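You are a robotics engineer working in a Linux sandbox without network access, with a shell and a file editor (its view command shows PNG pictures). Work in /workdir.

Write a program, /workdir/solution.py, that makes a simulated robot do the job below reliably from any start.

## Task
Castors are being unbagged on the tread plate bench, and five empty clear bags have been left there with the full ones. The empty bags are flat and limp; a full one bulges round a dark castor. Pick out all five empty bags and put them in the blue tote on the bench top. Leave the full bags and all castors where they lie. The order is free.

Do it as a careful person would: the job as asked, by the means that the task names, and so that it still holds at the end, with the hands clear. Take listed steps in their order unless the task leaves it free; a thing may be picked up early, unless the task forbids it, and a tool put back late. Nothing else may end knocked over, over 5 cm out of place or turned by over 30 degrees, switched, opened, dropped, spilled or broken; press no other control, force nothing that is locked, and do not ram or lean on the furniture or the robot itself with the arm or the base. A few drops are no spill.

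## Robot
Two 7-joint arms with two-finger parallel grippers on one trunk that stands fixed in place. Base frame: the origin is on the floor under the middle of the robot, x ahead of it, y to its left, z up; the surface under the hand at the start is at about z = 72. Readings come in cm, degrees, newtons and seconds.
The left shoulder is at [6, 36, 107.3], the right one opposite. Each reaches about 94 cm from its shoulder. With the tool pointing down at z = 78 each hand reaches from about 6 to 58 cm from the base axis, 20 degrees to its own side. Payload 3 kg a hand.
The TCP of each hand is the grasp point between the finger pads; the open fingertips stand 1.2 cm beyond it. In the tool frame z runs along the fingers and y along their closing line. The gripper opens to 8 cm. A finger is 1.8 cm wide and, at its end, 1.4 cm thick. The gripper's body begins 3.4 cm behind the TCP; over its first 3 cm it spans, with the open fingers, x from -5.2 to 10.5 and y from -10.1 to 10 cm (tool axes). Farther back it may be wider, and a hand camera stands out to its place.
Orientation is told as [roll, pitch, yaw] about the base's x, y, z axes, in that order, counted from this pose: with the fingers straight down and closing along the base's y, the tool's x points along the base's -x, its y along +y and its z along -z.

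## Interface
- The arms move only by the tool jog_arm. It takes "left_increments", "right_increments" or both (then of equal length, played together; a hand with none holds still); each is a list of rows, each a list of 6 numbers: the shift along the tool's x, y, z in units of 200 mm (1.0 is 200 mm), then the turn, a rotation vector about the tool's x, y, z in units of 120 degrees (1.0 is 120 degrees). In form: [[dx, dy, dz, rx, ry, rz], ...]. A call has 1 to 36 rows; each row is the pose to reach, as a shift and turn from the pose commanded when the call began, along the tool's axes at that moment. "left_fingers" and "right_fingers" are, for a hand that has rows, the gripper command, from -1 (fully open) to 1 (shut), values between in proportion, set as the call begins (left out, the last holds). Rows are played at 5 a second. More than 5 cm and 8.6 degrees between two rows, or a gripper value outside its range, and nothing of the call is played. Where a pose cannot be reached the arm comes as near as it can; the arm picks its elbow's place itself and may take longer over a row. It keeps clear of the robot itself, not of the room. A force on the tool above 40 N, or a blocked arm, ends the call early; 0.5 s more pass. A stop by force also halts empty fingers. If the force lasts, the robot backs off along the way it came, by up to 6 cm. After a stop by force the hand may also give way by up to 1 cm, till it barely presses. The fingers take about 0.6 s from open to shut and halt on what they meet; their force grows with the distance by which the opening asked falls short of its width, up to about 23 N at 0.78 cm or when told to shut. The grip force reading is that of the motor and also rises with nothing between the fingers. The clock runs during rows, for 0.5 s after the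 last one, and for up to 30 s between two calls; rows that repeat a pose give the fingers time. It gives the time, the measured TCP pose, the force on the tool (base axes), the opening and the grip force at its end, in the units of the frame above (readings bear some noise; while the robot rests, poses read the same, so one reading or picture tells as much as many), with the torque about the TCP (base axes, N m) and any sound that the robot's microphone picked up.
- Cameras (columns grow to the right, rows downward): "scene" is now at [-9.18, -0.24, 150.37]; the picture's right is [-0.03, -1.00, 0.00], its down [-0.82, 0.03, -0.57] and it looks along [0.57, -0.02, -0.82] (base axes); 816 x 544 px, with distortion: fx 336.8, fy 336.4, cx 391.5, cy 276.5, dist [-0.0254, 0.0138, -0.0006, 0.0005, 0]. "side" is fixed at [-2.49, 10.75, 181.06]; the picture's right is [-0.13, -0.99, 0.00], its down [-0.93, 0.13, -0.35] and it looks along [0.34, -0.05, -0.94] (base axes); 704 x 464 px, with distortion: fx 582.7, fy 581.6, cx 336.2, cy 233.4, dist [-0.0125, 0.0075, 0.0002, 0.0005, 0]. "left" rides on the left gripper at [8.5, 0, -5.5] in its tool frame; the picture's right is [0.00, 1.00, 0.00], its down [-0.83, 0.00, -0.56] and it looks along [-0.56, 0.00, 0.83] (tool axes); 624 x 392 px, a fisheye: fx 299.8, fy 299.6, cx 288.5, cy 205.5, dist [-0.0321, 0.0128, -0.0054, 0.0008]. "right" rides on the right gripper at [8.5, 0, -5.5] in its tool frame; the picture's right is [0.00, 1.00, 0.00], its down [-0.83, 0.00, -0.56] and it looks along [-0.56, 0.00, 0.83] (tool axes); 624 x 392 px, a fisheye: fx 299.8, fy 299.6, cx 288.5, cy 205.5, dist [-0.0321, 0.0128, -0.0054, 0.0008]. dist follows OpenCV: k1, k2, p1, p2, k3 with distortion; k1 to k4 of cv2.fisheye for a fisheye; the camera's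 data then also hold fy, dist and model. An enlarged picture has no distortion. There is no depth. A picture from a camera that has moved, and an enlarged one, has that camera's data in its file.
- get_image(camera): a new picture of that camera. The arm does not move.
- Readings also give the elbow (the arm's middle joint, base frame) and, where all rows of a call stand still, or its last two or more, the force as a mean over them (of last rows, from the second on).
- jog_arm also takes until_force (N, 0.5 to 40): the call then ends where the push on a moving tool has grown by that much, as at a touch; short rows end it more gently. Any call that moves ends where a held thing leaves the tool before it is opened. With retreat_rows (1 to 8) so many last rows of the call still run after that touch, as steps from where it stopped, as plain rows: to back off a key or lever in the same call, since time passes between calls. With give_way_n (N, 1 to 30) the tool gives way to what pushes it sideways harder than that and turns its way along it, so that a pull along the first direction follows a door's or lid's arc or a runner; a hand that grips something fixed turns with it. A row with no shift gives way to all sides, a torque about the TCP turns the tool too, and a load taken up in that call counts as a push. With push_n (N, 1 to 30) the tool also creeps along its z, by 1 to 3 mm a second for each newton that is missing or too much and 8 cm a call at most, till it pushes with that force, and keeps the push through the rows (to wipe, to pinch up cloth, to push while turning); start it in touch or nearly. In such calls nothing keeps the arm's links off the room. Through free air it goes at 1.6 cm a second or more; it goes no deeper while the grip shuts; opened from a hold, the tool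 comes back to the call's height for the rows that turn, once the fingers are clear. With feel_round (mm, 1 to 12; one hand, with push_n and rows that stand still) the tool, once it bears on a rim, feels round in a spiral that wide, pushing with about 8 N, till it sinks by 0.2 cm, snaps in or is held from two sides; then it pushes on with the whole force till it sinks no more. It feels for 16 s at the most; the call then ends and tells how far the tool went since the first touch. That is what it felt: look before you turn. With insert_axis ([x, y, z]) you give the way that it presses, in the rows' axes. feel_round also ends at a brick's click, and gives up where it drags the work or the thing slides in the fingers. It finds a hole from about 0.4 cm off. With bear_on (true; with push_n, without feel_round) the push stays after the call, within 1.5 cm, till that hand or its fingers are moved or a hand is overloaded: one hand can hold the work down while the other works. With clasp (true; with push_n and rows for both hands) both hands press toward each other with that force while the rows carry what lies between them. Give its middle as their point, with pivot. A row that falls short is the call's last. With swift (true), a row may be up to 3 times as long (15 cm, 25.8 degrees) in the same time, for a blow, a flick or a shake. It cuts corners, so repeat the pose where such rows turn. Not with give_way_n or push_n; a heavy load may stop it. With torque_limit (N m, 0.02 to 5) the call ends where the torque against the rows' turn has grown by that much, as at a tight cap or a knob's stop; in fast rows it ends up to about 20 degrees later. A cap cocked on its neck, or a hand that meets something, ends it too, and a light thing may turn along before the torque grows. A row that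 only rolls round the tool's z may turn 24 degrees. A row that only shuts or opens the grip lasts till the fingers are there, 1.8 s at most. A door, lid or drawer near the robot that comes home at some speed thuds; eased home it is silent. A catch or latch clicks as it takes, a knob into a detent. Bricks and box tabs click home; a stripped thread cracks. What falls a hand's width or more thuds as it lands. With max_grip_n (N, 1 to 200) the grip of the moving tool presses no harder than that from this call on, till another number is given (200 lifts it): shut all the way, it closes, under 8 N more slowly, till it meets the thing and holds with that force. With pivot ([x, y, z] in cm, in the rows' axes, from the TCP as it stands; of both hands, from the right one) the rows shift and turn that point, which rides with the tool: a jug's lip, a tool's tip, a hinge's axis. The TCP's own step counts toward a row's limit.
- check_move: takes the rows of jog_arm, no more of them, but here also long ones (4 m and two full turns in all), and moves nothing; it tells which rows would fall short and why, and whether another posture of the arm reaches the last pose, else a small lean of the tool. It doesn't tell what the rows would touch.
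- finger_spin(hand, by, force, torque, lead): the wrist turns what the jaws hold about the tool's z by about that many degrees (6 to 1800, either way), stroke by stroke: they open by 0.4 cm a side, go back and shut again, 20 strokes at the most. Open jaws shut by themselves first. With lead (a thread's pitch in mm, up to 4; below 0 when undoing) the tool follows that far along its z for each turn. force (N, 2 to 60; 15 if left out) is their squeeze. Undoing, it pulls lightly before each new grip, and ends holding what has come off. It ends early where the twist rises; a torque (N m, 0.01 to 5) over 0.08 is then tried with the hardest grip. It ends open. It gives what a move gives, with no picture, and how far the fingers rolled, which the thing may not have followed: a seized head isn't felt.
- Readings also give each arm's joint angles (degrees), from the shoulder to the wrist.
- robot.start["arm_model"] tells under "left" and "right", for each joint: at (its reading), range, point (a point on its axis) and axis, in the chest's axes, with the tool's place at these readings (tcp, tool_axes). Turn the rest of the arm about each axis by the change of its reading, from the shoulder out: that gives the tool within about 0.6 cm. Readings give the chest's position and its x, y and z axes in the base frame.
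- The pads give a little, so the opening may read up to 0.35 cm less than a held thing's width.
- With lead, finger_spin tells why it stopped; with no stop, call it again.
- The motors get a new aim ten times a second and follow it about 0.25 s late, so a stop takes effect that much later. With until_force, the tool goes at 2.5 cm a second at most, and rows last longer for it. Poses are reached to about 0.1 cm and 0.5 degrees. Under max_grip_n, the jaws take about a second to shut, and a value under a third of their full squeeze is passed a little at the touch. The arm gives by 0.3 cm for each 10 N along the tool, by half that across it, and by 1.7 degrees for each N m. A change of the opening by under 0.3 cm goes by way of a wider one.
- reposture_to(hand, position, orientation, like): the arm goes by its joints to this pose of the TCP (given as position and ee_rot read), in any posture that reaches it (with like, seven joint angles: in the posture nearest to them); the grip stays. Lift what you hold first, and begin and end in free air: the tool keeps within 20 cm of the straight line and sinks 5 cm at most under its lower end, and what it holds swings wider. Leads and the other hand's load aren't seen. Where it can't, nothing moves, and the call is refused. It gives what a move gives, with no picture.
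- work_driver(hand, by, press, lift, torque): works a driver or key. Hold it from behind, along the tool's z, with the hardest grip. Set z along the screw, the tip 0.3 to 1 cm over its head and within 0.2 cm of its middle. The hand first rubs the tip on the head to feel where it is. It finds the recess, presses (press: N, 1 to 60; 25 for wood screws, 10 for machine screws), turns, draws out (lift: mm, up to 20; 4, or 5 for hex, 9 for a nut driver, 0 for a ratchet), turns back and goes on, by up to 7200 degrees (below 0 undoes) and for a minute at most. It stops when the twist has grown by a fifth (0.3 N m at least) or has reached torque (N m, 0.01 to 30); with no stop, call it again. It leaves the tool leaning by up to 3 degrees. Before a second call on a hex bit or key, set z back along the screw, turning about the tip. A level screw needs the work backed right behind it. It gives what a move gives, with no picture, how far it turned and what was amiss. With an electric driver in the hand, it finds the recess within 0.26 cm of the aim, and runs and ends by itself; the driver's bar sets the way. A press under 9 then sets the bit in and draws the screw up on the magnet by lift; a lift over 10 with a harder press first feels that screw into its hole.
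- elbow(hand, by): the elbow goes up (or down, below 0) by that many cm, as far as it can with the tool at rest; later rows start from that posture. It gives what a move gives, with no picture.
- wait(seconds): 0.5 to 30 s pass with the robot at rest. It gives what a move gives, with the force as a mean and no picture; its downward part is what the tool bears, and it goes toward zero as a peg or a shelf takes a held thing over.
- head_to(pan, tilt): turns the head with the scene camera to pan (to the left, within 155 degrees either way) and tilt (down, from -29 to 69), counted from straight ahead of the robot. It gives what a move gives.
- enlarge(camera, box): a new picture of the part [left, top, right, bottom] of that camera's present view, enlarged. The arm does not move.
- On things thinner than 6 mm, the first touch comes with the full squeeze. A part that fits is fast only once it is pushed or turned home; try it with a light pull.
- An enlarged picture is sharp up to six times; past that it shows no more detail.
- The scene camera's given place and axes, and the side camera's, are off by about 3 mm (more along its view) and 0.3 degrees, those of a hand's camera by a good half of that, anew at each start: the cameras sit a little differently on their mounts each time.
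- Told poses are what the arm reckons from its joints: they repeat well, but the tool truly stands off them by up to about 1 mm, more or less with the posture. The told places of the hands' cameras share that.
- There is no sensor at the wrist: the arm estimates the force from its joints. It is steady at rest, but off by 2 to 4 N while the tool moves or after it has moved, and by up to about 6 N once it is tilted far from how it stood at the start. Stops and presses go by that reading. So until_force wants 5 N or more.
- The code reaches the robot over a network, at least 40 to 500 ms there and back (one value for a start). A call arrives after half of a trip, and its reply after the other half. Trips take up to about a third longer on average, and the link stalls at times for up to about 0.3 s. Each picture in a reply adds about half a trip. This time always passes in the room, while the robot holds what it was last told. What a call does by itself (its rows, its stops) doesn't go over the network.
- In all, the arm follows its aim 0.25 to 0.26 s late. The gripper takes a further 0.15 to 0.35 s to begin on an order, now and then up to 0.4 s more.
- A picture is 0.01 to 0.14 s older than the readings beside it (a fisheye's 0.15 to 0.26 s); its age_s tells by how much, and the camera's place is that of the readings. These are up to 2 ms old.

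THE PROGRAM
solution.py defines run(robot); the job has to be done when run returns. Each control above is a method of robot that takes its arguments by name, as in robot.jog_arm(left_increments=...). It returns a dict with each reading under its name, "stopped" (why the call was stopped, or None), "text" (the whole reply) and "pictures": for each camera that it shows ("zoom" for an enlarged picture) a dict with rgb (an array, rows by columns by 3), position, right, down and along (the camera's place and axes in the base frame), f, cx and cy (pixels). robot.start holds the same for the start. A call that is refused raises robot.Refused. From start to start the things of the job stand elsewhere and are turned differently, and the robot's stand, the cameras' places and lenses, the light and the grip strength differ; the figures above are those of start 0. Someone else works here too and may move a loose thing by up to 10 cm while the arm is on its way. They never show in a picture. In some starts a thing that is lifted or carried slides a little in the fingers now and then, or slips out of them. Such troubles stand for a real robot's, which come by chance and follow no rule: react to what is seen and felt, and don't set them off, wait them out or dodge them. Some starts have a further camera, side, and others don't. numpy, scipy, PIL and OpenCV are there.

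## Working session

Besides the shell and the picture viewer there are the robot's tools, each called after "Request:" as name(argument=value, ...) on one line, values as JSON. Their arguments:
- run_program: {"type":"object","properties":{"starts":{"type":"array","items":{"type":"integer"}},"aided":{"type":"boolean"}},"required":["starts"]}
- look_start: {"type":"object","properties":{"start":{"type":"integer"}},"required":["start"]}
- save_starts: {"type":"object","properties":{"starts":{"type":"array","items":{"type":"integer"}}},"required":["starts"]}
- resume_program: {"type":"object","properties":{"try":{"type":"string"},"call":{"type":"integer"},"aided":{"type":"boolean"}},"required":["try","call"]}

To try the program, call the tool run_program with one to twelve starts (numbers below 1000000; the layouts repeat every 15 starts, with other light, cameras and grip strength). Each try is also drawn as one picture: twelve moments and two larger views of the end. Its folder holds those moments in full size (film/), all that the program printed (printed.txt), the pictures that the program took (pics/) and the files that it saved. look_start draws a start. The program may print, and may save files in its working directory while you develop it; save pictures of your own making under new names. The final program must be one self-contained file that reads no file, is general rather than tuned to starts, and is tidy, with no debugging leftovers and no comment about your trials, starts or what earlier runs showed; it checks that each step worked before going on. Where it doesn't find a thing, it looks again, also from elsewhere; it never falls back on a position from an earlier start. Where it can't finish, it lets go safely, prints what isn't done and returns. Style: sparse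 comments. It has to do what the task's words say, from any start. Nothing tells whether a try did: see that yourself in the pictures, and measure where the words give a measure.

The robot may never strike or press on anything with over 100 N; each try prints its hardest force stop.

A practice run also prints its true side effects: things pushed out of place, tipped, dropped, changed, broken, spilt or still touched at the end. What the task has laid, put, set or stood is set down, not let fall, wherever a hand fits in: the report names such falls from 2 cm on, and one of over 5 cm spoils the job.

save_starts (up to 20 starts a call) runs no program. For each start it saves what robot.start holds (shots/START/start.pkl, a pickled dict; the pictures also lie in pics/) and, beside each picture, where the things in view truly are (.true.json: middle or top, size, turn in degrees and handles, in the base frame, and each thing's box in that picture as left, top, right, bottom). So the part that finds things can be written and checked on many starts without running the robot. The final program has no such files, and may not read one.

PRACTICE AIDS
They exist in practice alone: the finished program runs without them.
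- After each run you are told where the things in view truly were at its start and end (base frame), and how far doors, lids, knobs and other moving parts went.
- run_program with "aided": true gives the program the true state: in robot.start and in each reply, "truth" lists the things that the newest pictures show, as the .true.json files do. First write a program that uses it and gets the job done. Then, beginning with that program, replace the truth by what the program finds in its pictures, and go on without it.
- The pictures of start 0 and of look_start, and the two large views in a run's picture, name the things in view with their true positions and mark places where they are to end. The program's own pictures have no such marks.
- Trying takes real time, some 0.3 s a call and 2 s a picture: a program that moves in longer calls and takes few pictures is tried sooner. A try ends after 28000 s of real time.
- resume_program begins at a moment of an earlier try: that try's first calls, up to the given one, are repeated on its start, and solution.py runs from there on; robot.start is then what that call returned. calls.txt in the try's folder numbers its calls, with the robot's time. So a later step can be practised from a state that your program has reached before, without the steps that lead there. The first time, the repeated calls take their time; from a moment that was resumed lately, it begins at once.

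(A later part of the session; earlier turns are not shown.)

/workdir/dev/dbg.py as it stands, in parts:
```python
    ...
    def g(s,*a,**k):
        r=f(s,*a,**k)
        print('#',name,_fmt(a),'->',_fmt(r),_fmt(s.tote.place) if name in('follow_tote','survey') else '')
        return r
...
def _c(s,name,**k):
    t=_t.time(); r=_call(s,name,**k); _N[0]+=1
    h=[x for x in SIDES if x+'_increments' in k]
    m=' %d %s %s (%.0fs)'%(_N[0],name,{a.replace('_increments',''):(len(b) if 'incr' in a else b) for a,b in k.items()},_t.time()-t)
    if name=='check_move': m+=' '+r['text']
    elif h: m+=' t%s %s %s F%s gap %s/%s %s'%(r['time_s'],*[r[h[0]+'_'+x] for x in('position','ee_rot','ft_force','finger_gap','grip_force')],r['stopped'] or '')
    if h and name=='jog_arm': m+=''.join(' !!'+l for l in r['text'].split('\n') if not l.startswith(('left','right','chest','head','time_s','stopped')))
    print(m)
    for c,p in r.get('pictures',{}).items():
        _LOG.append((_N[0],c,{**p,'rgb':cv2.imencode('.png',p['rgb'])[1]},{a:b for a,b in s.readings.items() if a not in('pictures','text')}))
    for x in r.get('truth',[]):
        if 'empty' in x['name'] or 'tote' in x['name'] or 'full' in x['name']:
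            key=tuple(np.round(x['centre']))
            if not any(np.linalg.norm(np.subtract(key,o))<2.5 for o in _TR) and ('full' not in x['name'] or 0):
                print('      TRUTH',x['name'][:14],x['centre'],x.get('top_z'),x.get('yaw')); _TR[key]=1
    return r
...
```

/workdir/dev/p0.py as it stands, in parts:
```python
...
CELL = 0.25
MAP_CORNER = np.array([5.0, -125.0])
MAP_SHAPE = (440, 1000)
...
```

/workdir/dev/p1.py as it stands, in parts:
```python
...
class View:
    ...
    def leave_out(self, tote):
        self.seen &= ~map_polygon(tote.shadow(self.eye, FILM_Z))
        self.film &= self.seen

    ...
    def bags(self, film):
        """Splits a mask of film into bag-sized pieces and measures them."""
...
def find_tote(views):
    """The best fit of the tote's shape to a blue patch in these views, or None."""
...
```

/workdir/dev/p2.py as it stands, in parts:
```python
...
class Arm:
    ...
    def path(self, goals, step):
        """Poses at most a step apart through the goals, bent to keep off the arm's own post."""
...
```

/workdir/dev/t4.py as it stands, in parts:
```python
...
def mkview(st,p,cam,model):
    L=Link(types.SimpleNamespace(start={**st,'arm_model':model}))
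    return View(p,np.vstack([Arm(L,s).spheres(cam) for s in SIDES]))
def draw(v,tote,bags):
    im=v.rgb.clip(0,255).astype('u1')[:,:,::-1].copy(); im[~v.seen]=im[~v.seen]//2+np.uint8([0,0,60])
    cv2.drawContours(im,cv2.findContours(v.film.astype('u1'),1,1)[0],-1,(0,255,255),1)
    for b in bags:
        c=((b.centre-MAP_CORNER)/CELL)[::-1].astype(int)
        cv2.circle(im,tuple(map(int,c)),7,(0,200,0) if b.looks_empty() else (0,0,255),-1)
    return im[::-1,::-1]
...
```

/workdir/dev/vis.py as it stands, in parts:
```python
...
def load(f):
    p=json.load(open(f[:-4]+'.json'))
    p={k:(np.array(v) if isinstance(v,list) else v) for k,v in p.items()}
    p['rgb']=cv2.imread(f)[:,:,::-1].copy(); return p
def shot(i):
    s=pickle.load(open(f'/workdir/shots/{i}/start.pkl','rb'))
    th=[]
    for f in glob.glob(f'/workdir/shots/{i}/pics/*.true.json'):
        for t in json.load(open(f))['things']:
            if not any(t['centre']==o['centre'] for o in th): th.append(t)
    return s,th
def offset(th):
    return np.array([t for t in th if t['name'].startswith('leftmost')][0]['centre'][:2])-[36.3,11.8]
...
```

```bash
cd /workdir && ls runs | tail -12; sed -i "s/if not l.startswith(('left','right','chest','head','time_s','stopped'))/if not l.startswith(('left','right','chest','head','time_s','stopped','stops so far')) and 'changed by as much' not in l/" dev/dbg.py; for s in 9 6 2; do echo == $s; sed 's/!!stops so far.*//' runs/006_start$s/printed.txt | grep -B2 -A2 "force of\|40 N\|force on" | grep -v TRUTH | cut -c1-260 | head -32; done
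```

```text
003_start0
005_start1
005_start10
005_start17
005_start3
005_start8
005_start9
006_start10
006_start13
006_start2
006_start6
006_start9
== 9
 5 jog_arm {'left': 6, 'left_fingers': -0.375} (2s) t12.0 [38.41, 25.15, 87.06] [0.2, 8.1, -32.4] F[1.7, 0.2, 0.5] gap 5.51/0.0 
 6 jog_arm {'until_force': 6.0, 'left': 14} (5s) t16.0 [37.43, 25.81, 78.82] [0.2, 8.1, -32.4] F[1.8, 0.2, 1.5] gap 5.51/0.0 
 7 jog_arm {'until_force': 6.0, 'left': 13} (12s) t19.1 [36.8, 26.15, 73.48] [-0.2, 8.3, -33.0] F[1.3, -0.2, 2.3] gap 5.51/0.1 stopped in row 11 (left hand): the force on the tool changed by as much as was asked; the commanded pose now lies on the row's line, 
# lower [[36.6, 26.3, 71.8, -32.7, -8.0], 74.5] -> True 
 8 jog_arm {'push_n': 8.0, 'left': 1, 'left_fingers': 1.0} (15s) t21.3 [36.88, 26.14, 73.43] [-0.4, 7.6, -32.9] F[1.1, -1.9, 9.0] gap 0.18/19.2 
--
 24 jog_arm {'left': 6, 'left_fingers': -0.375} (3s) t51.8 [27.1, 10.56, 87.04] [-0.1, 15.0, -91.0] F[1.5, -0.9, -0.2] gap 5.51/0.1 
 25 jog_arm {'until_force': 6.0, 'left': 14} (5s) t55.6 [27.15, 12.69, 79.13] [-0.1, 15.0, -90.9] F[2.6, -1.0, 1.7] gap 5.51/0.0 
 26 jog_arm {'until_force': 6.0, 'left': 14} (13s) t58.8 [27.23, 14.17, 73.53] [-0.1, 15.0, -90.9] F[1.2, -0.3, 5.8] gap 5.51/0.1 stopped in row 12 (left hand): the force on the tool passed its limit at 40 N (the readings are from after the stop); the commande
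# lower [[27.2, 14.7, 71.8, -90.8, -15.0], 74.5] -> True 
 27 jog_arm {'push_n': 8.0, 'left': 1, 'left_fingers': 1.0} (13s) t61.6 [27.23, 14.19, 73.53] [-0.2, 14.8, -91.0] F[2.1, -1.1, 5.0] gap 0.18/18.4 stopped in row 1 (left hand): the force on the tool passed its limit at 40 N (the readings are from after the stop
 28 jog_arm {'left': 1, 'left_fingers': 1.0} (5s) t62.4 [27.23, 14.19, 73.54] [-0.2, 14.8, -91.0] F[2.7, -1.1, 2.2] gap 0.18/18.5  
 29 jog_arm {'left': 10} (11s) t65.0 [27.07, 8.46, 95.0] [0.0, 15.0, -91.0] F[1.9, -0.2, 0.6] gap 0.18/18.2  
--
 43 jog_arm {'left': 6, 'left_fingers': -0.375} (1s) t92.1 [37.14, 6.73, 86.98] [-0.3, 0.0, -43.2] F[-0.2, -1.1, 0.6] gap 5.55/0.0  
 44 jog_arm {'until_force': 6.0, 'left': 14} (3s) t96.0 [37.18, 6.78, 78.79] [0.2, 0.1, -43.2] F[2.5, -0.5, 0.4] gap 5.55/0.0  
 45 jog_arm {'until_force': 6.0, 'left': 13} (7s) t99.1 [37.21, 6.77, 73.39] [-0.2, 0.2, -43.2] F[-1.1, -1.3, 1.2] gap 5.48/0.0 stopped in row 11 (left hand): the force on the tool changed by as much as was asked; the commanded pose now lies on the row's line,
# lower [[37.2, 6.8, 71.8, -43.2, 0.0], 74.5] -> True 
 46 jog_arm {'push_n': 8.0, 'left': 1, 'left_fingers': 1.0} (10s) t101.3 [37.19, 6.72, 73.33] [0.0, -0.1, -43.2] F[0.9, 0.4, 8.4] gap 0.18/19.9  
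--
 73 jog_arm {'left': 5, 'left_fingers': -0.375} (2s) t140.9 [36.62, 52.2, 87.02] [-0.3, -0.2, 57.8] F[1.3, -1.1, 2.1] gap 5.48/0.0  
 74 jog_arm {'until_force': 6.0, 'left': 14} (3s) t144.8 [36.57, 52.21, 78.8] [0.2, -0.2, 57.8] F[0.4, -0.6, 2.7] gap 5.48/0.0  
 75 jog_arm {'until_force': 6.0, 'left': 13} (7s) t148.0 [36.61, 52.28, 73.37] [0.2, 0.2, 57.8] F[-0.1, 0.0, 0.9] gap 5.48/0.1 stopped in row 11 (left hand): the force on the tool changed by as much as was asked; the commanded pose now lies on the row's line, 
# lower [[36.6, 52.2, 71.8, 57.9, 0.0], 74.5] -> True 
 76 jog_arm {'push_n': 8.0, 'left': 1, 'left_fingers': 1.0} (10s) t150.6 [36.59, 52.27, 73.36] [-0.1, 0.0, 57.8] F[1.2, -1.5, 2.8] gap 0.18/13.5  
 77 jog_arm {'left': 1, 'left_fingers': 1.0} (3s) t151.4 [36.65, 52.33, 73.39] [-0.1, 0.0, 57.8] F[1.3, -0.3, 0.8] gap 0.18/13.2 stopped in row 1 (left hand): the force on the tool passed its limit at 40 N (the readings are from after the stop); the commanded 
 78 jog_arm {'left': 10} (9s) t154.0 [36.5, 52.11, 94.97] [-0.1, 0.0, 57.8] F[1.7, 0.2, 0.7] gap 0.18/13.7  
--
 117 jog_arm {'left': 5, 'left_fingers': -0.375} (2s) t212.9 [34.86, 34.26, 86.94] [0.0, 35.8, -34.1] F[1.6, -0.9, 3.1] gap 5.48/0.1  
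 118 jog_arm {'until_force': 6.0, 'left': 17} (6s) t217.2 [30.41, 37.59, 79.14] [0.0, 35.8, -34.1] F[1.2, -1.1, 3.0] gap 5.48/0.1  
 119 jog_arm {'until_force': 6.0, 'left': 17} (10s) t221.0 [26.96, 39.89, 73.71] [-0.1, 35.7, -34.2] F[1.1, -2.3, 3.3] gap 5.48/0.0 stopped in row 14 (left hand): the force on the tool changed by as much as was asked; the commanded pose now lies on the row's l
# lower [[25.7, 40.6, 71.8, -34.2, -36.0], 74.5] -> True 
== 6
 7 jog_arm {'left': 4, 'left_fingers': -0.375} (2s) t12.8 [36.25, 61.91, 87.09] [-0.1, -0.1, 40.8] F[-0.9, -0.1, 2.2] gap 5.51/0.2 
 8 jog_arm {'until_force': 6.0, 'left': 14} (5s) t16.8 [36.14, 61.93, 78.83] [0.2, 0.0, 40.4] F[1.0, -0.7, 2.6] gap 5.51/0.1 
 9 jog_arm {'until_force': 6.0, 'left': 13} (11s) t20.1 [36.34, 61.91, 73.34] [0.2, 0.0, 40.9] F[0.8, -0.3, 1.6] gap 5.51/0.1 stopped in row 11 (left hand): the force on the tool changed by as much as was asked; the commanded pose now lies on the row's line, a
# lower [[36.2, 61.9, 71.8, 40.6, 0.0], 74.5] -> True 
 10 jog_arm {'push_n': 8.0, 'left': 1, 'left_fingers': 1.0} (12s) t22.5 [36.32, 61.93, 73.32] [-0.3, 0.1, 40.7] F[1.0, -0.6, 10.1] gap 0.19/31.1 
--
 25 jog_arm {'left': 4, 'left_fingers': -0.375} (1s) t48.5 [38.3, 36.87, 87.04] [-0.1, 8.0, 15.8] F[0.8, -1.3, 1.8] gap 5.51/0.0 
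 26 jog_arm {'until_force': 6.0, 'left': 14} (5s) t52.6 [37.27, 36.56, 78.91] [-0.1, 7.9, 15.8] F[0.3, -1.4, 3.0] gap 5.51/0.1 
 27 jog_arm {'until_force': 6.0, 'left': 13} (12s) t55.8 [36.62, 36.35, 73.4] [0.0, 7.4, 15.9] F[-4.0, -1.5, 34.3] gap 5.51/0.0 stopped in row 11 (left hand): the force on the tool changed by as much as was asked; the commanded pose now lies on the row's line,
# lower [[36.3, 36.3, 71.8, 15.7, -8.0], 74.5] -> True 
 28 jog_arm {'push_n': 8.0, 'left': 1, 'left_fingers': 1.0} (3s) t56.5 [36.59, 36.35, 73.43] [0.0, 7.4, 15.9] F[-0.2, -1.1, 2.4] gap 4.51/0.2 stopped in row 1 (left hand): the force on the tool passed its limit at 40 N (the readings are from after the stop); t
 29 jog_arm {'left': 1, 'left_fingers': 1.0} (7s) t58.1 [36.61, 36.32, 73.45] [0.0, 7.4, 15.9] F[0.9, -1.7, 2.7] gap 0.11/31.7  
 30 jog_arm {'left': 10} (10s) t60.8 [39.38, 37.23, 94.94] [0.0, 7.8, 15.9] F[0.1, -1.5, 0.8] gap 0.11/31.5  
--
 43 jog_arm {'left': 6, 'left_fingers': -0.375} (3s) t86.0 [29.84, 54.09, 87.01] [-0.3, 21.9, 49.4] F[0.2, -1.2, 1.6] gap 5.51/0.1  
 44 jog_arm {'until_force': 6.0, 'left': 15} (4s) t90.2 [27.81, 51.51, 78.8] [0.0, 21.9, 49.2] F[-0.7, -0.5, 4.1] gap 5.51/0.1  
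 45 jog_arm {'until_force': 6.0, 'left': 14} (7s) t93.4 [26.43, 49.95, 73.56] [0.0, 21.9, 49.2] F[-0.1, -1.1, 2.2] gap 5.51/0.1 stopped in row 12 (left hand): the force on the tool passed its limit at 40 N (the readings are from after the stop); the commanded 
# lower [[25.9, 49.4, 71.8, 49.2, -22.0], 74.5] -> True 
 46 jog_arm {'push_n': 8.0, 'left': 1, 'left_fingers': 1.0} (7s) t94.9 [26.41, 49.89, 73.56] [0.0, 21.8, 49.2] F[0.2, -2.1, 5.9] gap 3.1/0.0  
 47 jog_arm {'left': 1, 'left_fingers': 1.0} (4s) t96.0 [26.4, 49.92, 73.57] [-0.1, 22.0, 49.1] F[-1.4, -0.1, 3.3] gap 0.16/32.0 stopped in row 1 (left hand): the force on the tool passed its limit at 40 N (the readings are from after the stop); the commanded 
 48 jog_arm {'left': 11} (9s) t98.9 [32.06, 56.53, 94.96] [-0.1, 22.0, 49.1] F[-1.2, -1.7, 1.0] gap 0.16/32.2  
--
 61 jog_arm {'left': 6, 'left_fingers': -0.375} (1s) t125.1 [28.76, 16.33, 87.03] [-0.1, 30.1, -74.9] F[0.3, -0.7, 1.9] gap 5.51/0.1  
 62 jog_arm {'until_force': 6.0, 'left': 16} (3s) t129.4 [27.71, 20.79, 78.93] [-0.1, 30.1, -75.0] F[-0.4, -1.3, 1.7] gap 5.51/0.0  
 63 jog_arm {'until_force': 6.0, 'left': 15} (7s) t132.9 [26.86, 23.74, 73.66] [-0.2, 30.0, -75.0] F[0.0, 0.5, 3.2] gap 5.51/0.1 stopped in row 12 (left hand): the force on the tool changed by as much as was asked; the commanded pose now lies on the row's line
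# lower [[26.5, 24.8, 71.8, -75.0, -30.0], 74.5] -> True 
 64 jog_arm {'push_n': 8.0, 'left': 1, 'left_fingers': 1.0} (6s) t134.9 [26.87, 23.74, 73.64] [-0.1, 30.0, -74.9] F[-0.4, 0.5, 1.7] gap 2.4/0.0 stopped in row 1 (left hand): the force on the tool passed its limit at 40 N (the readings are from after the stop);
 65 jog_arm {'left': 1, 'left_fingers': 1.0} (2s) t135.7 [26.84, 23.76, 73.63] [-0.1, 30.0, -74.9] F[-0.1, 0.9, 2.5] gap 0.16/31.4  
 66 jog_arm {'left': 12} (7s) t138.8 [30.02, 11.92, 95.0] [-0.1, 30.0, -74.9] F[-0.7, 1.0, 1.4] gap 0.16/32.2  
--
 80 jog_arm {'left': 4, 'left_fingers': -0.375} (2s) t166.7 [36.94, 16.8, 87.0] [-0.3, 0.1, -31.8] F[0.3, -0.4, 2.6] gap 5.48/0.1  
 81 jog_arm {'until_force': 6.0, 'left': 14} (3s) t170.6 [36.92, 16.77, 78.81] [0.2, 0.1, -31.8] F[0.0, -0.7, 3.4] gap 5.48/0.1  
== 2
 7 jog_arm {'right': 5, 'right_fingers': -0.375} (2s) t13.3 [41.5, -2.98, 86.98] [0.0, -0.2, 43.1] F[-1.6, -0.4, 0.5] gap 5.5/0.1 
 8 jog_arm {'until_force': 6.0, 'right': 14} (5s) t17.1 [41.49, -3.06, 78.85] [0.1, -0.2, 43.1] F[-1.0, 0.3, 0.8] gap 5.5/0.1 
 9 jog_arm {'until_force': 6.0, 'right': 13} (9s) t20.2 [41.58, -3.06, 73.39] [-0.3, 0.0, 42.6] F[-0.6, -0.6, -0.8] gap 5.5/0.1 stopped in row 11 (right hand): the force on the tool changed by as much as was asked; the commanded pose now lies on the row's line
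# lower [[41.5, -3.1, 71.8, 42.8, 0.0], 74.5] -> True 
 10 jog_arm {'push_n': 8.0, 'right': 1, 'right_fingers': 1.0} (13s) t23.0 [41.67, -3.04, 73.36] [-0.2, -0.2, 42.8] F[0.1, -1.8, 8.9] gap 0.18/21.4 
--
 26 jog_arm {'right': 4, 'right_fingers': -0.375} (1s) t47.1 [31.63, -13.73, 87.0] [0.3, 8.2, 83.6] F[-0.3, -0.3, -0.8] gap 5.48/0.0 
 27 jog_arm {'until_force': 6.0, 'right': 14} (4s) t51.0 [31.58, -14.86, 78.8] [-0.2, 8.2, 83.8] F[-0.7, -2.3, -1.2] gap 5.48/0.1 
 28 jog_arm {'until_force': 6.0, 'right': 13} (9s) t54.2 [31.43, -15.6, 73.48] [0.0, 7.7, 83.8] F[0.7, -0.1, 0.6] gap 5.48/0.1 stopped in row 11 (right hand): the force on the tool changed by as much as was asked; the commanded pose now lies on the row's line,
# lower [[31.4, -15.8, 71.8, 83.7, -8.0], 74.5] -> True 
 29 jog_arm {'push_n': 8.0, 'right': 1, 'right_fingers': 1.0} (10s) t56.5 [31.48, -15.6, 73.46] [-0.2, 7.8, 83.5] F[-1.0, 0.9, 9.2] gap 0.18/14.4 
--
 44 jog_arm {'right': 8, 'right_fingers': -0.375} (2s) t82.3 [41.55, -28.84, 87.03] [-0.1, 0.3, 11.5] F[0.5, -0.7, -3.0] gap 5.46/0.0 
 45 jog_arm {'until_force': 6.0, 'right': 14} (3s) t86.2 [41.62, -28.81, 78.84] [-0.1, 0.2, 11.6] F[2.0, 0.4, 0.5] gap 5.46/0.1 
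 46 jog_arm {'until_force': 6.0, 'right': 13} (6s) t89.3 [41.6, -28.81, 73.37] [0.1, -0.2, 11.5] F[0.7, -1.4, 1.3] gap 5.46/0.1 stopped in row 11 (right hand): the force on the tool changed by as much as was asked; the commanded pose now lies on the row's line
# lower [[41.6, -28.8, 71.8, 11.5, 0.0], 74.5] -> True 
 47 jog_arm {'push_n': 8.0, 'right': 1, 'right_fingers': 1.0} (10s) t92.1 [41.61, -28.73, 73.35] [0.1, -0.5, 11.1] F[0.5, 2.1, 6.4] gap 0.18/14.8 
--
 62 jog_arm {'right': 6, 'right_fingers': -0.375} (1s) t118.7 [41.85, -48.48, 87.02] [-0.2, -0.1, -34.2] F[0.8, -1.0, -1.3] gap 5.5/0.1 
 63 jog_arm {'until_force': 6.0, 'right': 14} (3s) t122.6 [41.86, -48.45, 78.84] [-0.2, -0.2, -34.1] F[0.8, -2.4, 0.7] gap 5.5/0.0 
 64 jog_arm {'until_force': 6.0, 'right': 13} (7s) t125.7 [41.86, -48.46, 73.38] [0.1, 0.3, -34.1] F[1.0, -1.0, -0.2] gap 5.5/0.0 stopped in row 11 (right hand): the force on the tool changed by as much as was asked; the commanded pose now lies on the row's li
# lower [[41.8, -48.4, 71.8, -34.2, 0.0], 74.5] -> True 
 65 jog_arm {'push_n': 8.0, 'right': 1, 'right_fingers': 1.0} (7s) t127.8 [41.89, -48.47, 73.37] [0.1, -0.3, -34.3] F[-0.2, 0.9, 5.7] gap 0.18/13.7 
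--
 106 jog_arm {'right': 4, 'right_fingers': -0.375} (2s) t188.2 [36.82, -39.49, 87.05] [0.3, 22.2, 18.7] F[0.2, -0.4, -1.0] gap 5.48/0.0 
 107 jog_arm {'until_force': 6.0, 'right': 15} (4s) t192.3 [33.72, -40.56, 78.87] [-0.1, 21.8, 18.6] F[1.9, -1.9, 0.5] gap 5.48/0.1 
 108 jog_arm {'until_force': 6.0, 'right': 14} (7s) t195.5 [31.7, -41.32, 73.6] [0.0, 21.6, 18.2] F[-0.2, -1.4, 10.0] gap 5.48/0.0 stopped in row 11 (right hand): the force on the tool changed by as much as was asked; the commanded pose now lies on the row's l
# lower [[31.0, -41.5, 71.8, 18.3, -22.0], 74.5] -> True 
 109 jog_arm {'push_n': 8.0, 'right': 1, 'right_fingers': 1.0} (5s) t196.5 [31.72, -41.32, 73.65] [-0.1, 21.5, 18.2] F[0.6, -0.7, 0.3] gap 3.94/0.1 stopped in row 1 (right hand): the force on the tool passed its limit at 40 N (the readings are from after the s
 110 jog_arm {'right': 1, 'right_fingers': 1.0} (3s) t197.3 [31.7, -41.33, 73.6] [-0.1, 21.5, 18.2] F[-1.6, -1.1, 6.3] gap 0.52/1.2  
 111 jog_arm {'right': 11} (9s) t200.0 [39.87, -38.54, 95.0] [0.2, 22.1, 18.3] F[-0.5, -1.2, 0.8] gap 0.16/20.6  
```

```bash
cd /workdir && ls runs/006_start9; grep -o "stopped in row [0-9]* ([a-z]* hand): the force on the tool passed.*" runs/006_start{9,6,2}/printed.txt | cut -c1-700 | sed -n '1p;3p;8p'; grep -n "force" runs/006_start9/calls.txt | head -5 | cut -c1-300; python3 - <<'E'
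import json,glob
f=glob.glob('/workdir/shots/0/**/*scene*.true.json',recursive=True)[0]
for x in json.load(open(f)) if isinstance(json.load(open(f)),list) else json.load(open(f))['things']:
    if 'empty' in x['name']: print(x)
E
```

```text
calls.txt
film
film.png
log.pkl
pics
printed.txt
solution.py
runs/006_start9/printed.txt:stopped in row 12 (left hand): the force on the tool passed its limit at 40 N (the readings are from after the stop); the commanded pose is now the measured one !!stops so far: 1, the hardest at 40 N
runs/006_start9/printed.txt:stopped in row 1 (left hand): the force on the tool passed its limit at 40 N (the readings are from after the stop); the commanded pose is now the measured one !!stops so far: 3, the hardest at 40 N
runs/006_start2/printed.txt:stopped in row 1 (right hand): the force on the tool passed its limit at 40 N (the readings are from after the stop); the commanded pose is now the measured one !!stops so far: 1, the hardest at 40 N
{'name': 'leftmost empty polythene bag of the heap', 'centre': [36.3, 11.8, 73.0], 'corners': [[45.1, 11.7, 72.1], [39.0, 20.9, 72.7], [27.8, 12.4, 73.0], [34.0, 3.2, 73.4]], 'top_z': 74.2, 'box': [310, 282, 371, 334]}
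{'name': 'empty polythene bag', 'centre': [26.6, -0.3, 72.9], 'corners': [[35.1, -3.0, 73.7], [28.0, 8.9, 72.0], [18.4, 3.5, 72.8], [25.6, -8.6, 73.0]], 'top_z': 74.2, 'box': [353, 310, 418, 368]}
{'name': 'empty polythene bag', 'centre': [36.5, -13.8, 73.0], 'corners': [[43.6, -8.1, 73.2], [32.6, -6.5, 74.4], [29.8, -20.1, 72.0], [40.7, -21.8, 72.4]], 'top_z': 74.4, 'box': [412, 282, 464, 326]}
{'name': 'empty polythene bag', 'centre': [26.7, -25.7, 72.9], 'corners': [[34.1, -20.8, 72.5], [23.3, -17.6, 72.0], [18.7, -31.0, 73.1], [29.3, -34.0, 73.1]], 'top_z': 74.2, 'box': [459, 315, 518, 363]}
{'name': 'frontmost empty polythene bag of the heap', 'centre': [37.3, -33.7, 73.1], 'corners': [[43.2, -41.2, 72.9], [43.0, -27.0, 73.8], [31.8, -26.9, 73.8], [32.3, -40.9, 72.0]], 'top_z': 74.2, 'box': [483, 281, 539, 317]}
```

```bash
cd /workdir && for s in 10 13 2 9; do echo == $s; grep "^# take_in\|^# search\|^# fetch" runs/006_start$s/printed.txt | sed 's/# take_in \[V\] -> //; s/ ang-\?[0-9]*//g' | cut -c1-420 | head -34; done; nproc
```

```text
== 10
[Bag(82.2,-73.4 a134 s0.062 t1.04 f0.91 h0.00 P), Bag(81.3,-27.7 a133 s0.068 t1.06 f0.93 h0.07 P), Bag(81.9,-54.0 a133 s0.088 t1.05 f0.89 h0.00 P), Bag(71.1,-65.3 a146 s0.103 t1.06 f0.90 h0.00), Bag(71.4,-40.2 a146 s0.057 t1.07 f1.00 h0.00 P), Bag(100.7,-29.8 a106 s0.115 t1.04 f0.54 h0.00)] 
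[Bag(71.0,-40.1 a158 s0.028 t1.04 f0.89 h0.11 P), Bag(81.3,-54.1 a119 s0.085 t1.03 f0.78 h0.21)] 
[Bag(81.6,-73.6 a137 s0.032 t1.05 f0.90 h0.00 P), Bag(80.9,-54.2 a127 s0.052 t1.06 f0.85 h0.00 P), Bag(70.8,-40.2 a143 s0.027 t1.08 f1.00 h0.00 P), Bag(80.6,-27.9 a132 s0.045 t1.08 f1.00 h0.00 P), Bag(71.9,-62.9 a95 s0.055 t1.06 f0.64 h0.00), Bag(68.4,-69.9 a55 s0.067 t1.07 f0.75 h0.00)] 
[Bag(81.4,-28.4 a123 s0.026 t1.09 f1.00 h0.00 P), Bag(70.9,-37.4 a66 s0.015 t1.08 f0.61 h0.38)] 
# fetch [Bag(80.6,-27.9 a132 s0.045 t1.08 f1.00 h0.00 P)] -> True 
[Bag(49.2,-67.1 a164 s0.064 t1.00 f0.64 h0.21), Bag(71.1,-40.0 a139 s0.032 t1.08 f1.00 h0.00 P), Bag(81.2,-53.0 a116 s0.049 t1.08 f0.71 h0.21), Bag(70.2,-65.7 a136 s0.052 t1.06 f0.77 h0.16)] 
# fetch [Bag(70.8,-40.2 a143 s0.027 t1.08 f1.00 h0.00 P)] -> True 
[Bag(103.5,-85.7 a114 s0.050 t1.05 f0.32 h0.25), Bag(81.4,-53.4 a131 s0.045 t1.10 f0.89 h0.00 P), Bag(72.6,-62.6 a90 s0.028 t1.08 f0.63 h0.00), Bag(94.3,-72.5 a95 s0.101 t1.06 f0.40 h0.28), Bag(82.7,-71.5 a96 s0.053 t1.05 f0.71 h0.26), Bag(69.1,-69.6 a55 s0.023 t1.08 f0.72 h0.00)] 
# fetch [Bag(80.9,-54.2 a127 s0.052 t1.06 f0.85 h0.00 P)] -> True 
[Bag(82.4,-73.6 a128 s0.062 t1.10 f0.86 h0.00 P), Bag(72.5,-66.7 a125 s0.042 t1.10 f0.75 h0.16)] 
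# fetch [Bag(81.6,-73.6 a137 s0.032 t1.05 f0.90 h0.00 P)] -> True 
[Bag(71.0,-65.1 a147 s0.090 t1.07 f1.00 h0.00 P)] 
# search [] -> True 
[Bag(112.7,-85.5 a52 s0.090 t1.06 f0.54 h0.00), Bag(71.8,-65.6 a139 s0.048 t1.09 f1.00 h0.00 P)] 
# fetch [Bag(71.0,-65.1 a147 s0.090 t1.07 f1.00 h0.00 P)] -> True 
[] 
== 13
[Bag(41.8,-19.4 a138 s0.039 t1.08 f0.90 h0.00 P), Bag(42.3,-39.0 a135 s0.060 t1.08 f0.92 h0.00 P), Bag(31.2,-5.6 a143 s0.025 t1.08 f1.00 h0.00 P), Bag(41.1,6.9 a134 s0.034 t1.07 f1.00 h0.00 P), Bag(59.9,5.4 a104 s0.070 t1.06 f0.52 h0.00), Bag(32.6,-28.6 a91 s0.061 t1.08 f0.64 h0.00), Bag(77.7,9.8 a69 s0.059 t1.07 f0.61 h0.00), Bag(88.4,10.3 a117 s0.091 t1.07 f0.76 h0.00), Bag(29.2,-35.4 a52 s0.064 t1.09 f0.75 h0.00)]
[Bag(42.3,-18.0 a114 s0.059 t1.08 f0.89 h0.00 P), Bag(42.0,7.4 a126 s0.023 t1.08 f0.84 h0.15 P), Bag(43.1,-36.1 a92 s0.059 t1.04 f0.56 h0.42), Bag(83.5,-0.7 a109 s0.108 t1.06 f0.44 h0.23), Bag(35.3,-25.5 a61 s0.027 t1.07 f0.43 h0.34), Bag(35.3,-7.3 a51 s0.019 t1.07 f0.63 h0.37), Bag(65.6,9.0 a78 s0.114 t1.07 f0.63 h0.00)] 
[Bag(41.7,-18.8 a132 s0.043 t1.09 f0.70 h0.28), Bag(42.4,-39.1 a135 s0.056 t1.08 f0.79 h0.17 P), Bag(41.2,6.3 a132 s0.027 t1.06 f0.98 h0.02 P)] 
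[Bag(80.3,9.8 a90 s0.076 t1.09 f0.61 h0.00), Bag(41.9,-18.5 a121 s0.039 t1.07 f0.90 h0.00 P), Bag(32.1,-5.1 a128 s0.021 t1.08 f0.84 h0.16 P), Bag(41.4,7.0 a126 s0.036 t1.08 f1.00 h0.00 P), Bag(33.3,-26.7 a83 s0.036 t1.06 f0.52 h0.32), Bag(43.6,-34.4 a50 s0.041 t1.04 f0.62 h0.38)] 
# fetch [Bag(41.2,6.3 a132 s0.027 t1.06 f0.98 h0.02 P)] -> True 
[Bag(80.3,9.1 a94 s0.068 t1.08 f0.53 h0.00), Bag(40.9,-19.6 a143 s0.051 t1.06 f0.76 h0.19), Bag(31.7,-5.3 a133 s0.029 t1.08 f1.00 h0.00 P), Bag(44.5,-37.5 a74 s0.037 t1.05 f0.48 h0.37)] 
# fetch [Bag(32.1,-5.1 a128 s0.021 t1.08 f0.84 h0.16 P)] -> True 
[Bag(41.8,-18.9 a128 s0.041 t1.08 f0.90 h0.00 P), Bag(33.2,-28.1 a88 s0.025 t1.07 f0.62 h0.00), Bag(42.9,-38.0 a113 s0.046 t1.06 f0.70 h0.22), Bag(29.2,-34.6 a47 s0.023 t1.06 f0.57 h0.17)] 
# fetch [Bag(41.9,-18.5 a121 s0.039 t1.07 f0.90 h0.00 P)] -> True 
[Bag(62.8,-35.7 a98 s0.114 t1.08 f0.40 h0.32), Bag(42.3,-38.9 a125 s0.053 t1.09 f0.92 h0.00 P), Bag(32.4,-30.9 a118 s0.035 t1.09 f0.67 h0.26)] 
# fetch [Bag(42.4,-39.1 a135 s0.056 t1.08 f0.79 h0.17 P)] -> True 
[Bag(31.4,-31.1 a141 s0.060 t1.08 f0.93 h0.07 P), Bag(88.8,10.4 a111 s0.081 t1.07 f0.74 h0.00)] 
# search [] -> True 
[Bag(31.7,-31.1 a133 s0.049 t1.09 f1.00 h0.00 P)] 
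# fetch [Bag(31.4,-31.1 a141 s0.060 t1.08 f0.93 h0.07 P)] -> True 
[Bag(72.8,-2.7 a91 s0.105 t1.04 f0.72 h0.00), Bag(59.1,5.2 a112 s0.085 t1.07 f0.59 h0.00), Bag(89.4,10.3 a105 s0.071 t1.07 f0.71 h0.00)] 
== 2
[Bag(41.3,-28.3 a131 s0.047 t1.09 f0.90 h0.00 P), Bag(41.9,-48.2 a139 s0.065 t1.07 f0.96 h0.00 P), Bag(30.8,-14.7 a141 s0.020 t1.08 f1.00 h0.00 P), Bag(40.7,-2.2 a131 s0.035 t1.08 f1.00 h0.00 P), Bag(88.8,0.9 a103 s0.085 t1.08 f0.71 h0.00), Bag(32.1,-38.0 a99 s0.063 t1.08 f0.61 h0.25), Bag(59.2,-2.4 a78 s0.063 t1.07 f0.63 h0.00)] 
[Bag(40.9,-29.8 a147 s0.047 t1.09 f0.58 h0.33), Bag(42.6,-48.8 a134 s0.070 t1.04 f0.79 h0.13 P), Bag(43.9,-2.1 a80 s0.012 t1.08 f0.70 h0.30)] 
[Bag(41.2,-29.1 a138 s0.040 t1.09 f0.90 h0.00 P), Bag(42.0,-48.8 a128 s0.043 t1.07 f0.92 h0.00 P), Bag(98.9,-15.0 a112 s0.112 t1.35 f0.42 h0.27), Bag(31.3,-15.8 a125 s0.017 t1.08 f0.78 h0.22), Bag(40.9,-3.7 a125 s0.021 t1.07 f1.00 h0.00 P), Bag(32.0,-40.6 a122 s0.037 t1.08 f0.55 h0.30), Bag(103.6,-42.9 a58 s0.055 t1.47 f0.55 h0.00)] 
[Bag(41.5,-3.1 a120 s0.022 t1.08 f1.00 h0.00 P), Bag(43.1,-27.7 a91 s0.041 t1.09 f0.58 h0.42), Bag(32.8,-13.6 a67 s0.018 t1.10 f0.61 h0.36)] 
# fetch [Bag(40.9,-3.7 a125 s0.021 t1.07 f1.00 h0.00 P)] -> True 
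[Bag(31.4,-15.6 a132 s0.013 t1.08 f1.00 h0.00 P), Bag(42.3,-27.1 a96 s0.049 t1.09 f0.72 h0.28)] 
# fetch [Bag(30.8,-14.7 a141 s0.020 t1.08 f1.00 h0.00 P)] -> True 
[Bag(41.6,-28.8 a136 s0.037 t1.09 f0.90 h0.00 P), Bag(42.4,-48.3 a120 s0.061 t1.07 f0.65 h0.25), Bag(33.7,-37.6 a72 s0.021 t1.09 f0.50 h0.30)] 
# fetch [Bag(41.2,-29.1 a138 s0.040 t1.09 f0.90 h0.00 P)] -> True 
[Bag(78.7,-59.1 a105 s0.107 t1.07 f0.51 h0.15), Bag(41.8,-48.4 a126 s0.052 t1.09 f0.90 h0.00 P), Bag(32.3,-41.2 a103 s0.043 t1.09 f0.63 h0.33)] 
# fetch [Bag(42.0,-48.8 a128 s0.043 t1.07 f0.92 h0.00 P)] -> True 
[Bag(88.5,0.8 a101 s0.101 t1.07 f0.71 h0.00), Bag(58.7,-2.7 a81 s0.069 t1.09 f0.63 h0.00), Bag(32.1,-37.4 a81 s0.063 t1.08 f0.75 h0.24)] 
[Bag(58.7,-3.3 a79 s0.078 t1.08 f0.64 h0.00)] 
[Bag(88.3,1.8 a100 s0.103 t1.08 f0.78 h0.00)] 
[] 
[Bag(33.3,-37.7 a90 s0.052 t1.05 f0.73 h0.27)] 
[Bag(59.1,-6.9 a113 s0.102 t1.06 f0.52 h0.00), Bag(32.3,-38.4 a95 s0.037 t1.06 f0.80 h0.18)] 
[Bag(70.9,-13.5 a125 s0.112 t1.06 f0.93 h0.00), Bag(55.0,-29.7 a110 s0.106 t1.05 f0.52 h0.00), Bag(32.8,-40.1 a130 s0.028 t1.07 f0.72 h0.28)] 
[] 
[Bag(31.2,-41.2 a130 s0.033 t1.08 f0.69 h0.31), Bag(77.0,-57.9 a88 s0.105 t1.09 f0.47 h0.21)] 
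[Bag(31.7,-41.1 a129 s0.030 t1.09 f0.83 h0.17 P)] 
# search [] -> True 
[Bag(31.6,-41.3 a135 s0.033 t1.09 f1.00 h0.00 P), Bag(63.4,-61.2 a69 s0.101 t1.08 f0.43 h0.42)] 
# fetch [Bag(31.7,-41.1 a129 s0.030 t1.09 f0.83 h0.17 P)] -> True 
[Bag(88.7,0.9 a103 s0.093 t1.07 f0.72 h0.00), Bag(58.9,-2.4 a76 s0.069 t1.08 f0.63 h0.00)] 
== 9
[Bag(36.2,25.3 a141 s0.049 t1.07 f0.90 h0.00 P), Bag(36.7,5.7 a137 s0.065 t1.08 f0.96 h0.00 P), Bag(26.0,13.8 a132 s0.041 t1.08 f0.87 h0.00 P)] 
[Bag(50.3,8.3 a109 s0.113 t1.05 f0.57 h0.00), Bag(50.4,20.7 a93 s0.110 t1.07 f0.56 h0.00), Bag(36.1,25.9 a147 s0.040 t1.10 f0.61 h0.31), Bag(37.7,6.9 a132 s0.065 t1.06 f0.94 h0.00 P), Bag(82.7,55.5 a114 s0.114 t1.07 f0.71 h0.00), Bag(38.2,52.9 a98 s0.013 t1.08 f0.75 h0.25)] 
[] 
[Bag(36.8,26.2 a127 s0.041 t1.09 f0.86 h0.00 P), Bag(26.8,14.9 a133 s0.029 t1.08 f0.83 h0.00 P), Bag(37.1,10.4 a60 s0.024 t1.07 f0.73 h0.21), Bag(29.3,36.3 a50 s0.013 t1.08 f0.67 h0.32)] 
# fetch [Bag(36.2,25.3 a141 s0.049 t1.07 f0.90 h0.00 P)] -> True 
[Bag(36.9,7.4 a110 s0.054 t1.09 f0.76 h0.18), Bag(27.2,14.3 a131 s0.060 t1.09 f0.95 h0.00 P)] 
# fetch [Bag(26.8,14.9 a133 s0.029 t1.08 f0.83 h0.00 P)] -> True 
[Bag(37.2,6.8 a126 s0.067 t1.09 f0.93 h0.00 P), Bag(75.0,-5.3 a115 s0.099 t1.07 f0.42 h0.34)] 
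# fetch [Bag(37.7,6.9 a132 s0.065 t1.06 f0.94 h0.00 P)] -> True 
[Bag(26.8,36.6 a83 s0.047 t1.07 f0.71 h0.29)] 
[] 
[] 
[Bag(36.3,52.3 a130 s0.032 t1.08 f0.99 h0.00 P), Bag(53.4,51.5 a75 s0.060 t1.08 f0.64 h0.00), Bag(28.5,41.0 a76 s0.019 t1.09 f0.64 h0.36)] 
# search [] -> True 
[Bag(85.9,56.0 a116 s0.077 t1.08 f0.69 h0.04), Bag(36.6,52.2 a123 s0.030 t1.09 f1.00 h0.00 P), Bag(53.7,52.1 a73 s0.087 t1.09 f0.46 h0.12), Bag(27.3,42.8 a67 s0.032 t1.08 f0.60 h0.40)] 
# fetch [Bag(36.3,52.3 a130 s0.032 t1.08 f0.99 h0.00 P)] -> True 
[Bag(66.2,42.4 a132 s0.112 t1.02 f0.64 h0.00), Bag(26.5,37.2 a97 s0.036 t1.07 f0.72 h0.28)] 
[] 
[] 
[Bag(53.9,51.5 a85 s0.063 t1.07 f0.62 h0.00), Bag(28.5,41.0 a77 s0.022 t1.09 f0.64 h0.36)] 
[Bag(52.0,34.0 a141 s0.114 t1.08 f0.58 h0.00), Bag(28.7,38.9 a82 s0.015 t1.09 f0.66 h0.34)] 
[Bag(52.1,33.4 a128 s0.111 t1.06 f0.61 h0.03), Bag(72.7,-4.0 a82 s0.096 t1.09 f0.40 h0.12)] 
[Bag(66.0,43.8 a149 s0.100 t1.05 f0.52 h0.25)] 
[Bag(90.8,41.8 a142 s0.116 t1.09 f0.72 h0.00), Bag(79.2,41.8 a133 s0.090 t1.06 f0.72 h0.00), Bag(54.6,49.2 a86 s0.105 t1.07 f0.40 h0.37)] 
[] 
[Bag(27.5,38.1 a103 s0.039 t1.06 f0.70 h0.30)] 
[Bag(26.5,38.5 a118 s0.041 t1.05 f0.87 h0.13 P), Bag(95.8,45.5 a48 s0.057 t1.14 f0.42 h0.28)] 
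# search [] -> True 
[Bag(26.6,39.9 a132 s0.030 t1.09 f1.00 h0.00 P)] 
# fetch [Bag(26.5,38.5 a118 s0.041 t1.05 f0.87 h0.13 P)] -> True 
[] 
2
```

```bash
cd /workdir && cat dev/t4.py dev/vis.py; sed -n 1,40p dev/t7.py
```

```text
import sys,time,types; sys.path.insert(0,'dev')
from vis import shot,offset,SH,pickle
exec(''.join(open(f'dev/p{k}.py').read() for k in range(3)))
E5=np.array([(36.3,11.8),(26.6,-.3),(36.5,-13.8),(26.7,-25.7),(37.3,-33.7)])
def mkview(st,p,cam,model):
    L=Link(types.SimpleNamespace(start={**st,'arm_model':model}))
    return View(p,np.vstack([Arm(L,s).spheres(cam) for s in SIDES]))
def draw(v,tote,bags):
    im=v.rgb.clip(0,255).astype('u1')[:,:,::-1].copy(); im[~v.seen]=im[~v.seen]//2+np.uint8([0,0,60])
    cv2.drawContours(im,cv2.findContours(v.film.astype('u1'),1,1)[0],-1,(0,255,255),1)
    for b in bags:
        c=((b.centre-MAP_CORNER)/CELL)[::-1].astype(int)
        cv2.circle(im,tuple(map(int,c)),7,(0,200,0) if b.looks_empty() else (0,0,255),-1)
    return im[::-1,::-1]
if __name__=='__main__':
    ims=[];rec=[]
    for i in SH:
        s,th=shot(i); o=offset(th); t=[t for t in th if 'tote' in t['name']][0]
        t0=time.time()
        V={c:mkview(s,p,c,s['arm_model']) for c,p in s['pictures'].items() if c!='side'}; t1=time.time()
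        tote=find_tote(list(V.values())); t2=time.time()
        out=[]
        for c,v in V.items():
            if tote: v.leave_out(tote)
            B=v.bags(v.film)
            for b in B:
                d=distance(E5+o,b.centre).min(); rec.append((i,c,d<5,b.centre-o,d,b.area,b.shade,b.tint,b.free,b.hidden,b.looks_empty()))
            out.append((c,sum(r[2] and r[-1] for r in rec if r[:2]==(i,c)),sum((not r[2]) and r[-1] for r in rec if r[:2]==(i,c))))
            if i in(6,10,3) and c!='right': ims.append(draw(v,tote,B))
        print(i,tote and np.r_[tote.centre-t['centre'][:2],wrap(tote.angle-t['yaw']-90,180)].round(1),' '.join('%s %d/%d'%x for x in out),'%.1f %.1f %.1f'%(t1-t0,t2-t1,time.time()-t2))
    pickle.dump(rec,open('dev/rec.pkl','wb'))
    cv2.imwrite('dev/g.png',cv2.resize(np.vstack([np.hstack(ims[i:i+2]) for i in range(0,6,2)]),None,fx=.8,fy=.8,interpolation=cv2.INTER_AREA))
import numpy as np, cv2, pickle, json, glob, os
def project(pic,pts):
    d=pts-pic['position']
    x,y,z=d@pic['right'],d@pic['down'],d@pic['along']
    k=pic.get('dist')
    if pic.get('model')=='fisheye':
        r=np.hypot(x,y)+1e-9; t=np.arctan2(r,z); t2=t*t
        s=t*(1+t2*(k[0]+t2*(k[1]+t2*(k[2]+t2*k[3]))))/r
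        a,b=x*s,y*s; ok=t<1.08
    else:
        ok=z>1; z=np.maximum(z,1); a,b=x/z,y/z
        if k is not None:
            r2=a*a+b*b; s=1+r2*(k[0]+r2*(k[1]+r2*k[4]))
            a,b=a*s+2*k[2]*a*b+k[3]*(r2+2*a*a),b*s+k[2]*(r2+2*b*b)+2*k[3]*a*b
    return pic['f']*a+pic['cx'],pic.get('fy',pic['f'])*b+pic['cy'],ok
def ortho(pic,x0,x1,y0,y1,z=73.3,res=.2):
    X,Y=np.meshgrid(np.arange(x1,x0,-res),np.arange(y1,y0,-res),indexing='ij')
    u,v,ok=project(pic,np.dstack([X,Y,np.full_like(X,z)]))
    o=cv2.remap(pic['rgb'],u.astype('f4'),v.astype('f4'),cv2.INTER_LINEAR); o[~ok]=0
    return o
def load(f):
    p=json.load(open(f[:-4]+'.json'))
    p={k:(np.array(v) if isinstance(v,list) else v) for k,v in p.items()}
    p['rgb']=cv2.imread(f)[:,:,::-1].copy(); return p
def shot(i):
    s=pickle.load(open(f'/workdir/shots/{i}/start.pkl','rb'))
    th=[]
    for f in glob.glob(f'/workdir/shots/{i}/pics/*.true.json'):
        for t in json.load(open(f))['things']:
            if not any(t['centre']==o['centre'] for o in th): th.append(t)
    return s,th
def offset(th):
    return np.array([t for t in th if t['name'].startswith('leftmost')][0]['centre'][:2])-[36.3,11.8]
SH=sorted(int(x) for x in os.listdir('/workdir/shots'))
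import sys,time,types; sys.path.insert(0,'dev')
from vis import shot,offset,SH,pickle
exec(''.join(open(f'dev/p{k}.py').read() for k in range(4)))
E5=np.array([(36.3,11.8),(26.6,-.3),(36.5,-13.8),(26.7,-25.7),(37.3,-33.7)])
for i in SH:
    s,th=shot(i); o=offset(th)
    j=Job(types.SimpleNamespace(start=s)); j.survey()
    P=[l for l in j.leads if l.plainly_empty()]
    print(i,'plain true',sum(distance(E5+o,l.centre).min()<3 for l in P),'false',[(l.centre-o).round().tolist() for l in P if distance(E5+o,l.centre).min()>=3],'doubtful',len(j.leads)-len(P),end=' | ' if i not in(0,9,10,13) else '\n')
    if i in(0,9,10,13):
        for l in sorted(P,key=lambda l:j.tote.outside(l.centre)):
            t=time.time(); arm,ps=j.plan_pinch(l,5.5); j.arm=arm
            if arm is None: print('none');continue
            c,sp=set_down_poses(arm,j.tote,(0,0),j.stowed)[0]; j.stowed.append(j.tote.local(sp))
            print('   ',arm.side,l.centre.round(1),(ps[0][:2]-l.centre).round(1),ps[0][3:].round(),'cross %d'%wrap(ps[0][3]-l.angle,180),'span %.1f'%arm.span(ps[0]),'-> %.1f'%c,j.tote.local(sp).round(1),sp[3:].round(),'%.1fs'%(time.time()-t))
```

```bash
cd /workdir && cat > dev/t8.py <<'E'
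import sys; sys.path.insert(0,'dev')
from t4 import *
ims=[]
for i in (13,2,0):
    s,th=shot(i); o=offset(th)
    v=mkview(s,s['pictures']['scene'],'scene',s['arm_model']); t=find_tote([v]); v.leave_out(t)
    im=draw(v,t,v.bags(v.film))
    c=((np.array([55,-15])+o-MAP_CORNER)/CELL).astype(int); c=np.array(MAP_SHAPE)-c
    ims.append(im[c[0]-170:c[0]+170,c[1]-170:c[1]+230])
cv2.imwrite('dev/g.png',cv2.resize(np.hstack(ims),None,fx=1.5,fy=1.5))
E
python3 dev/t8.py
```

```text
(no output)
```

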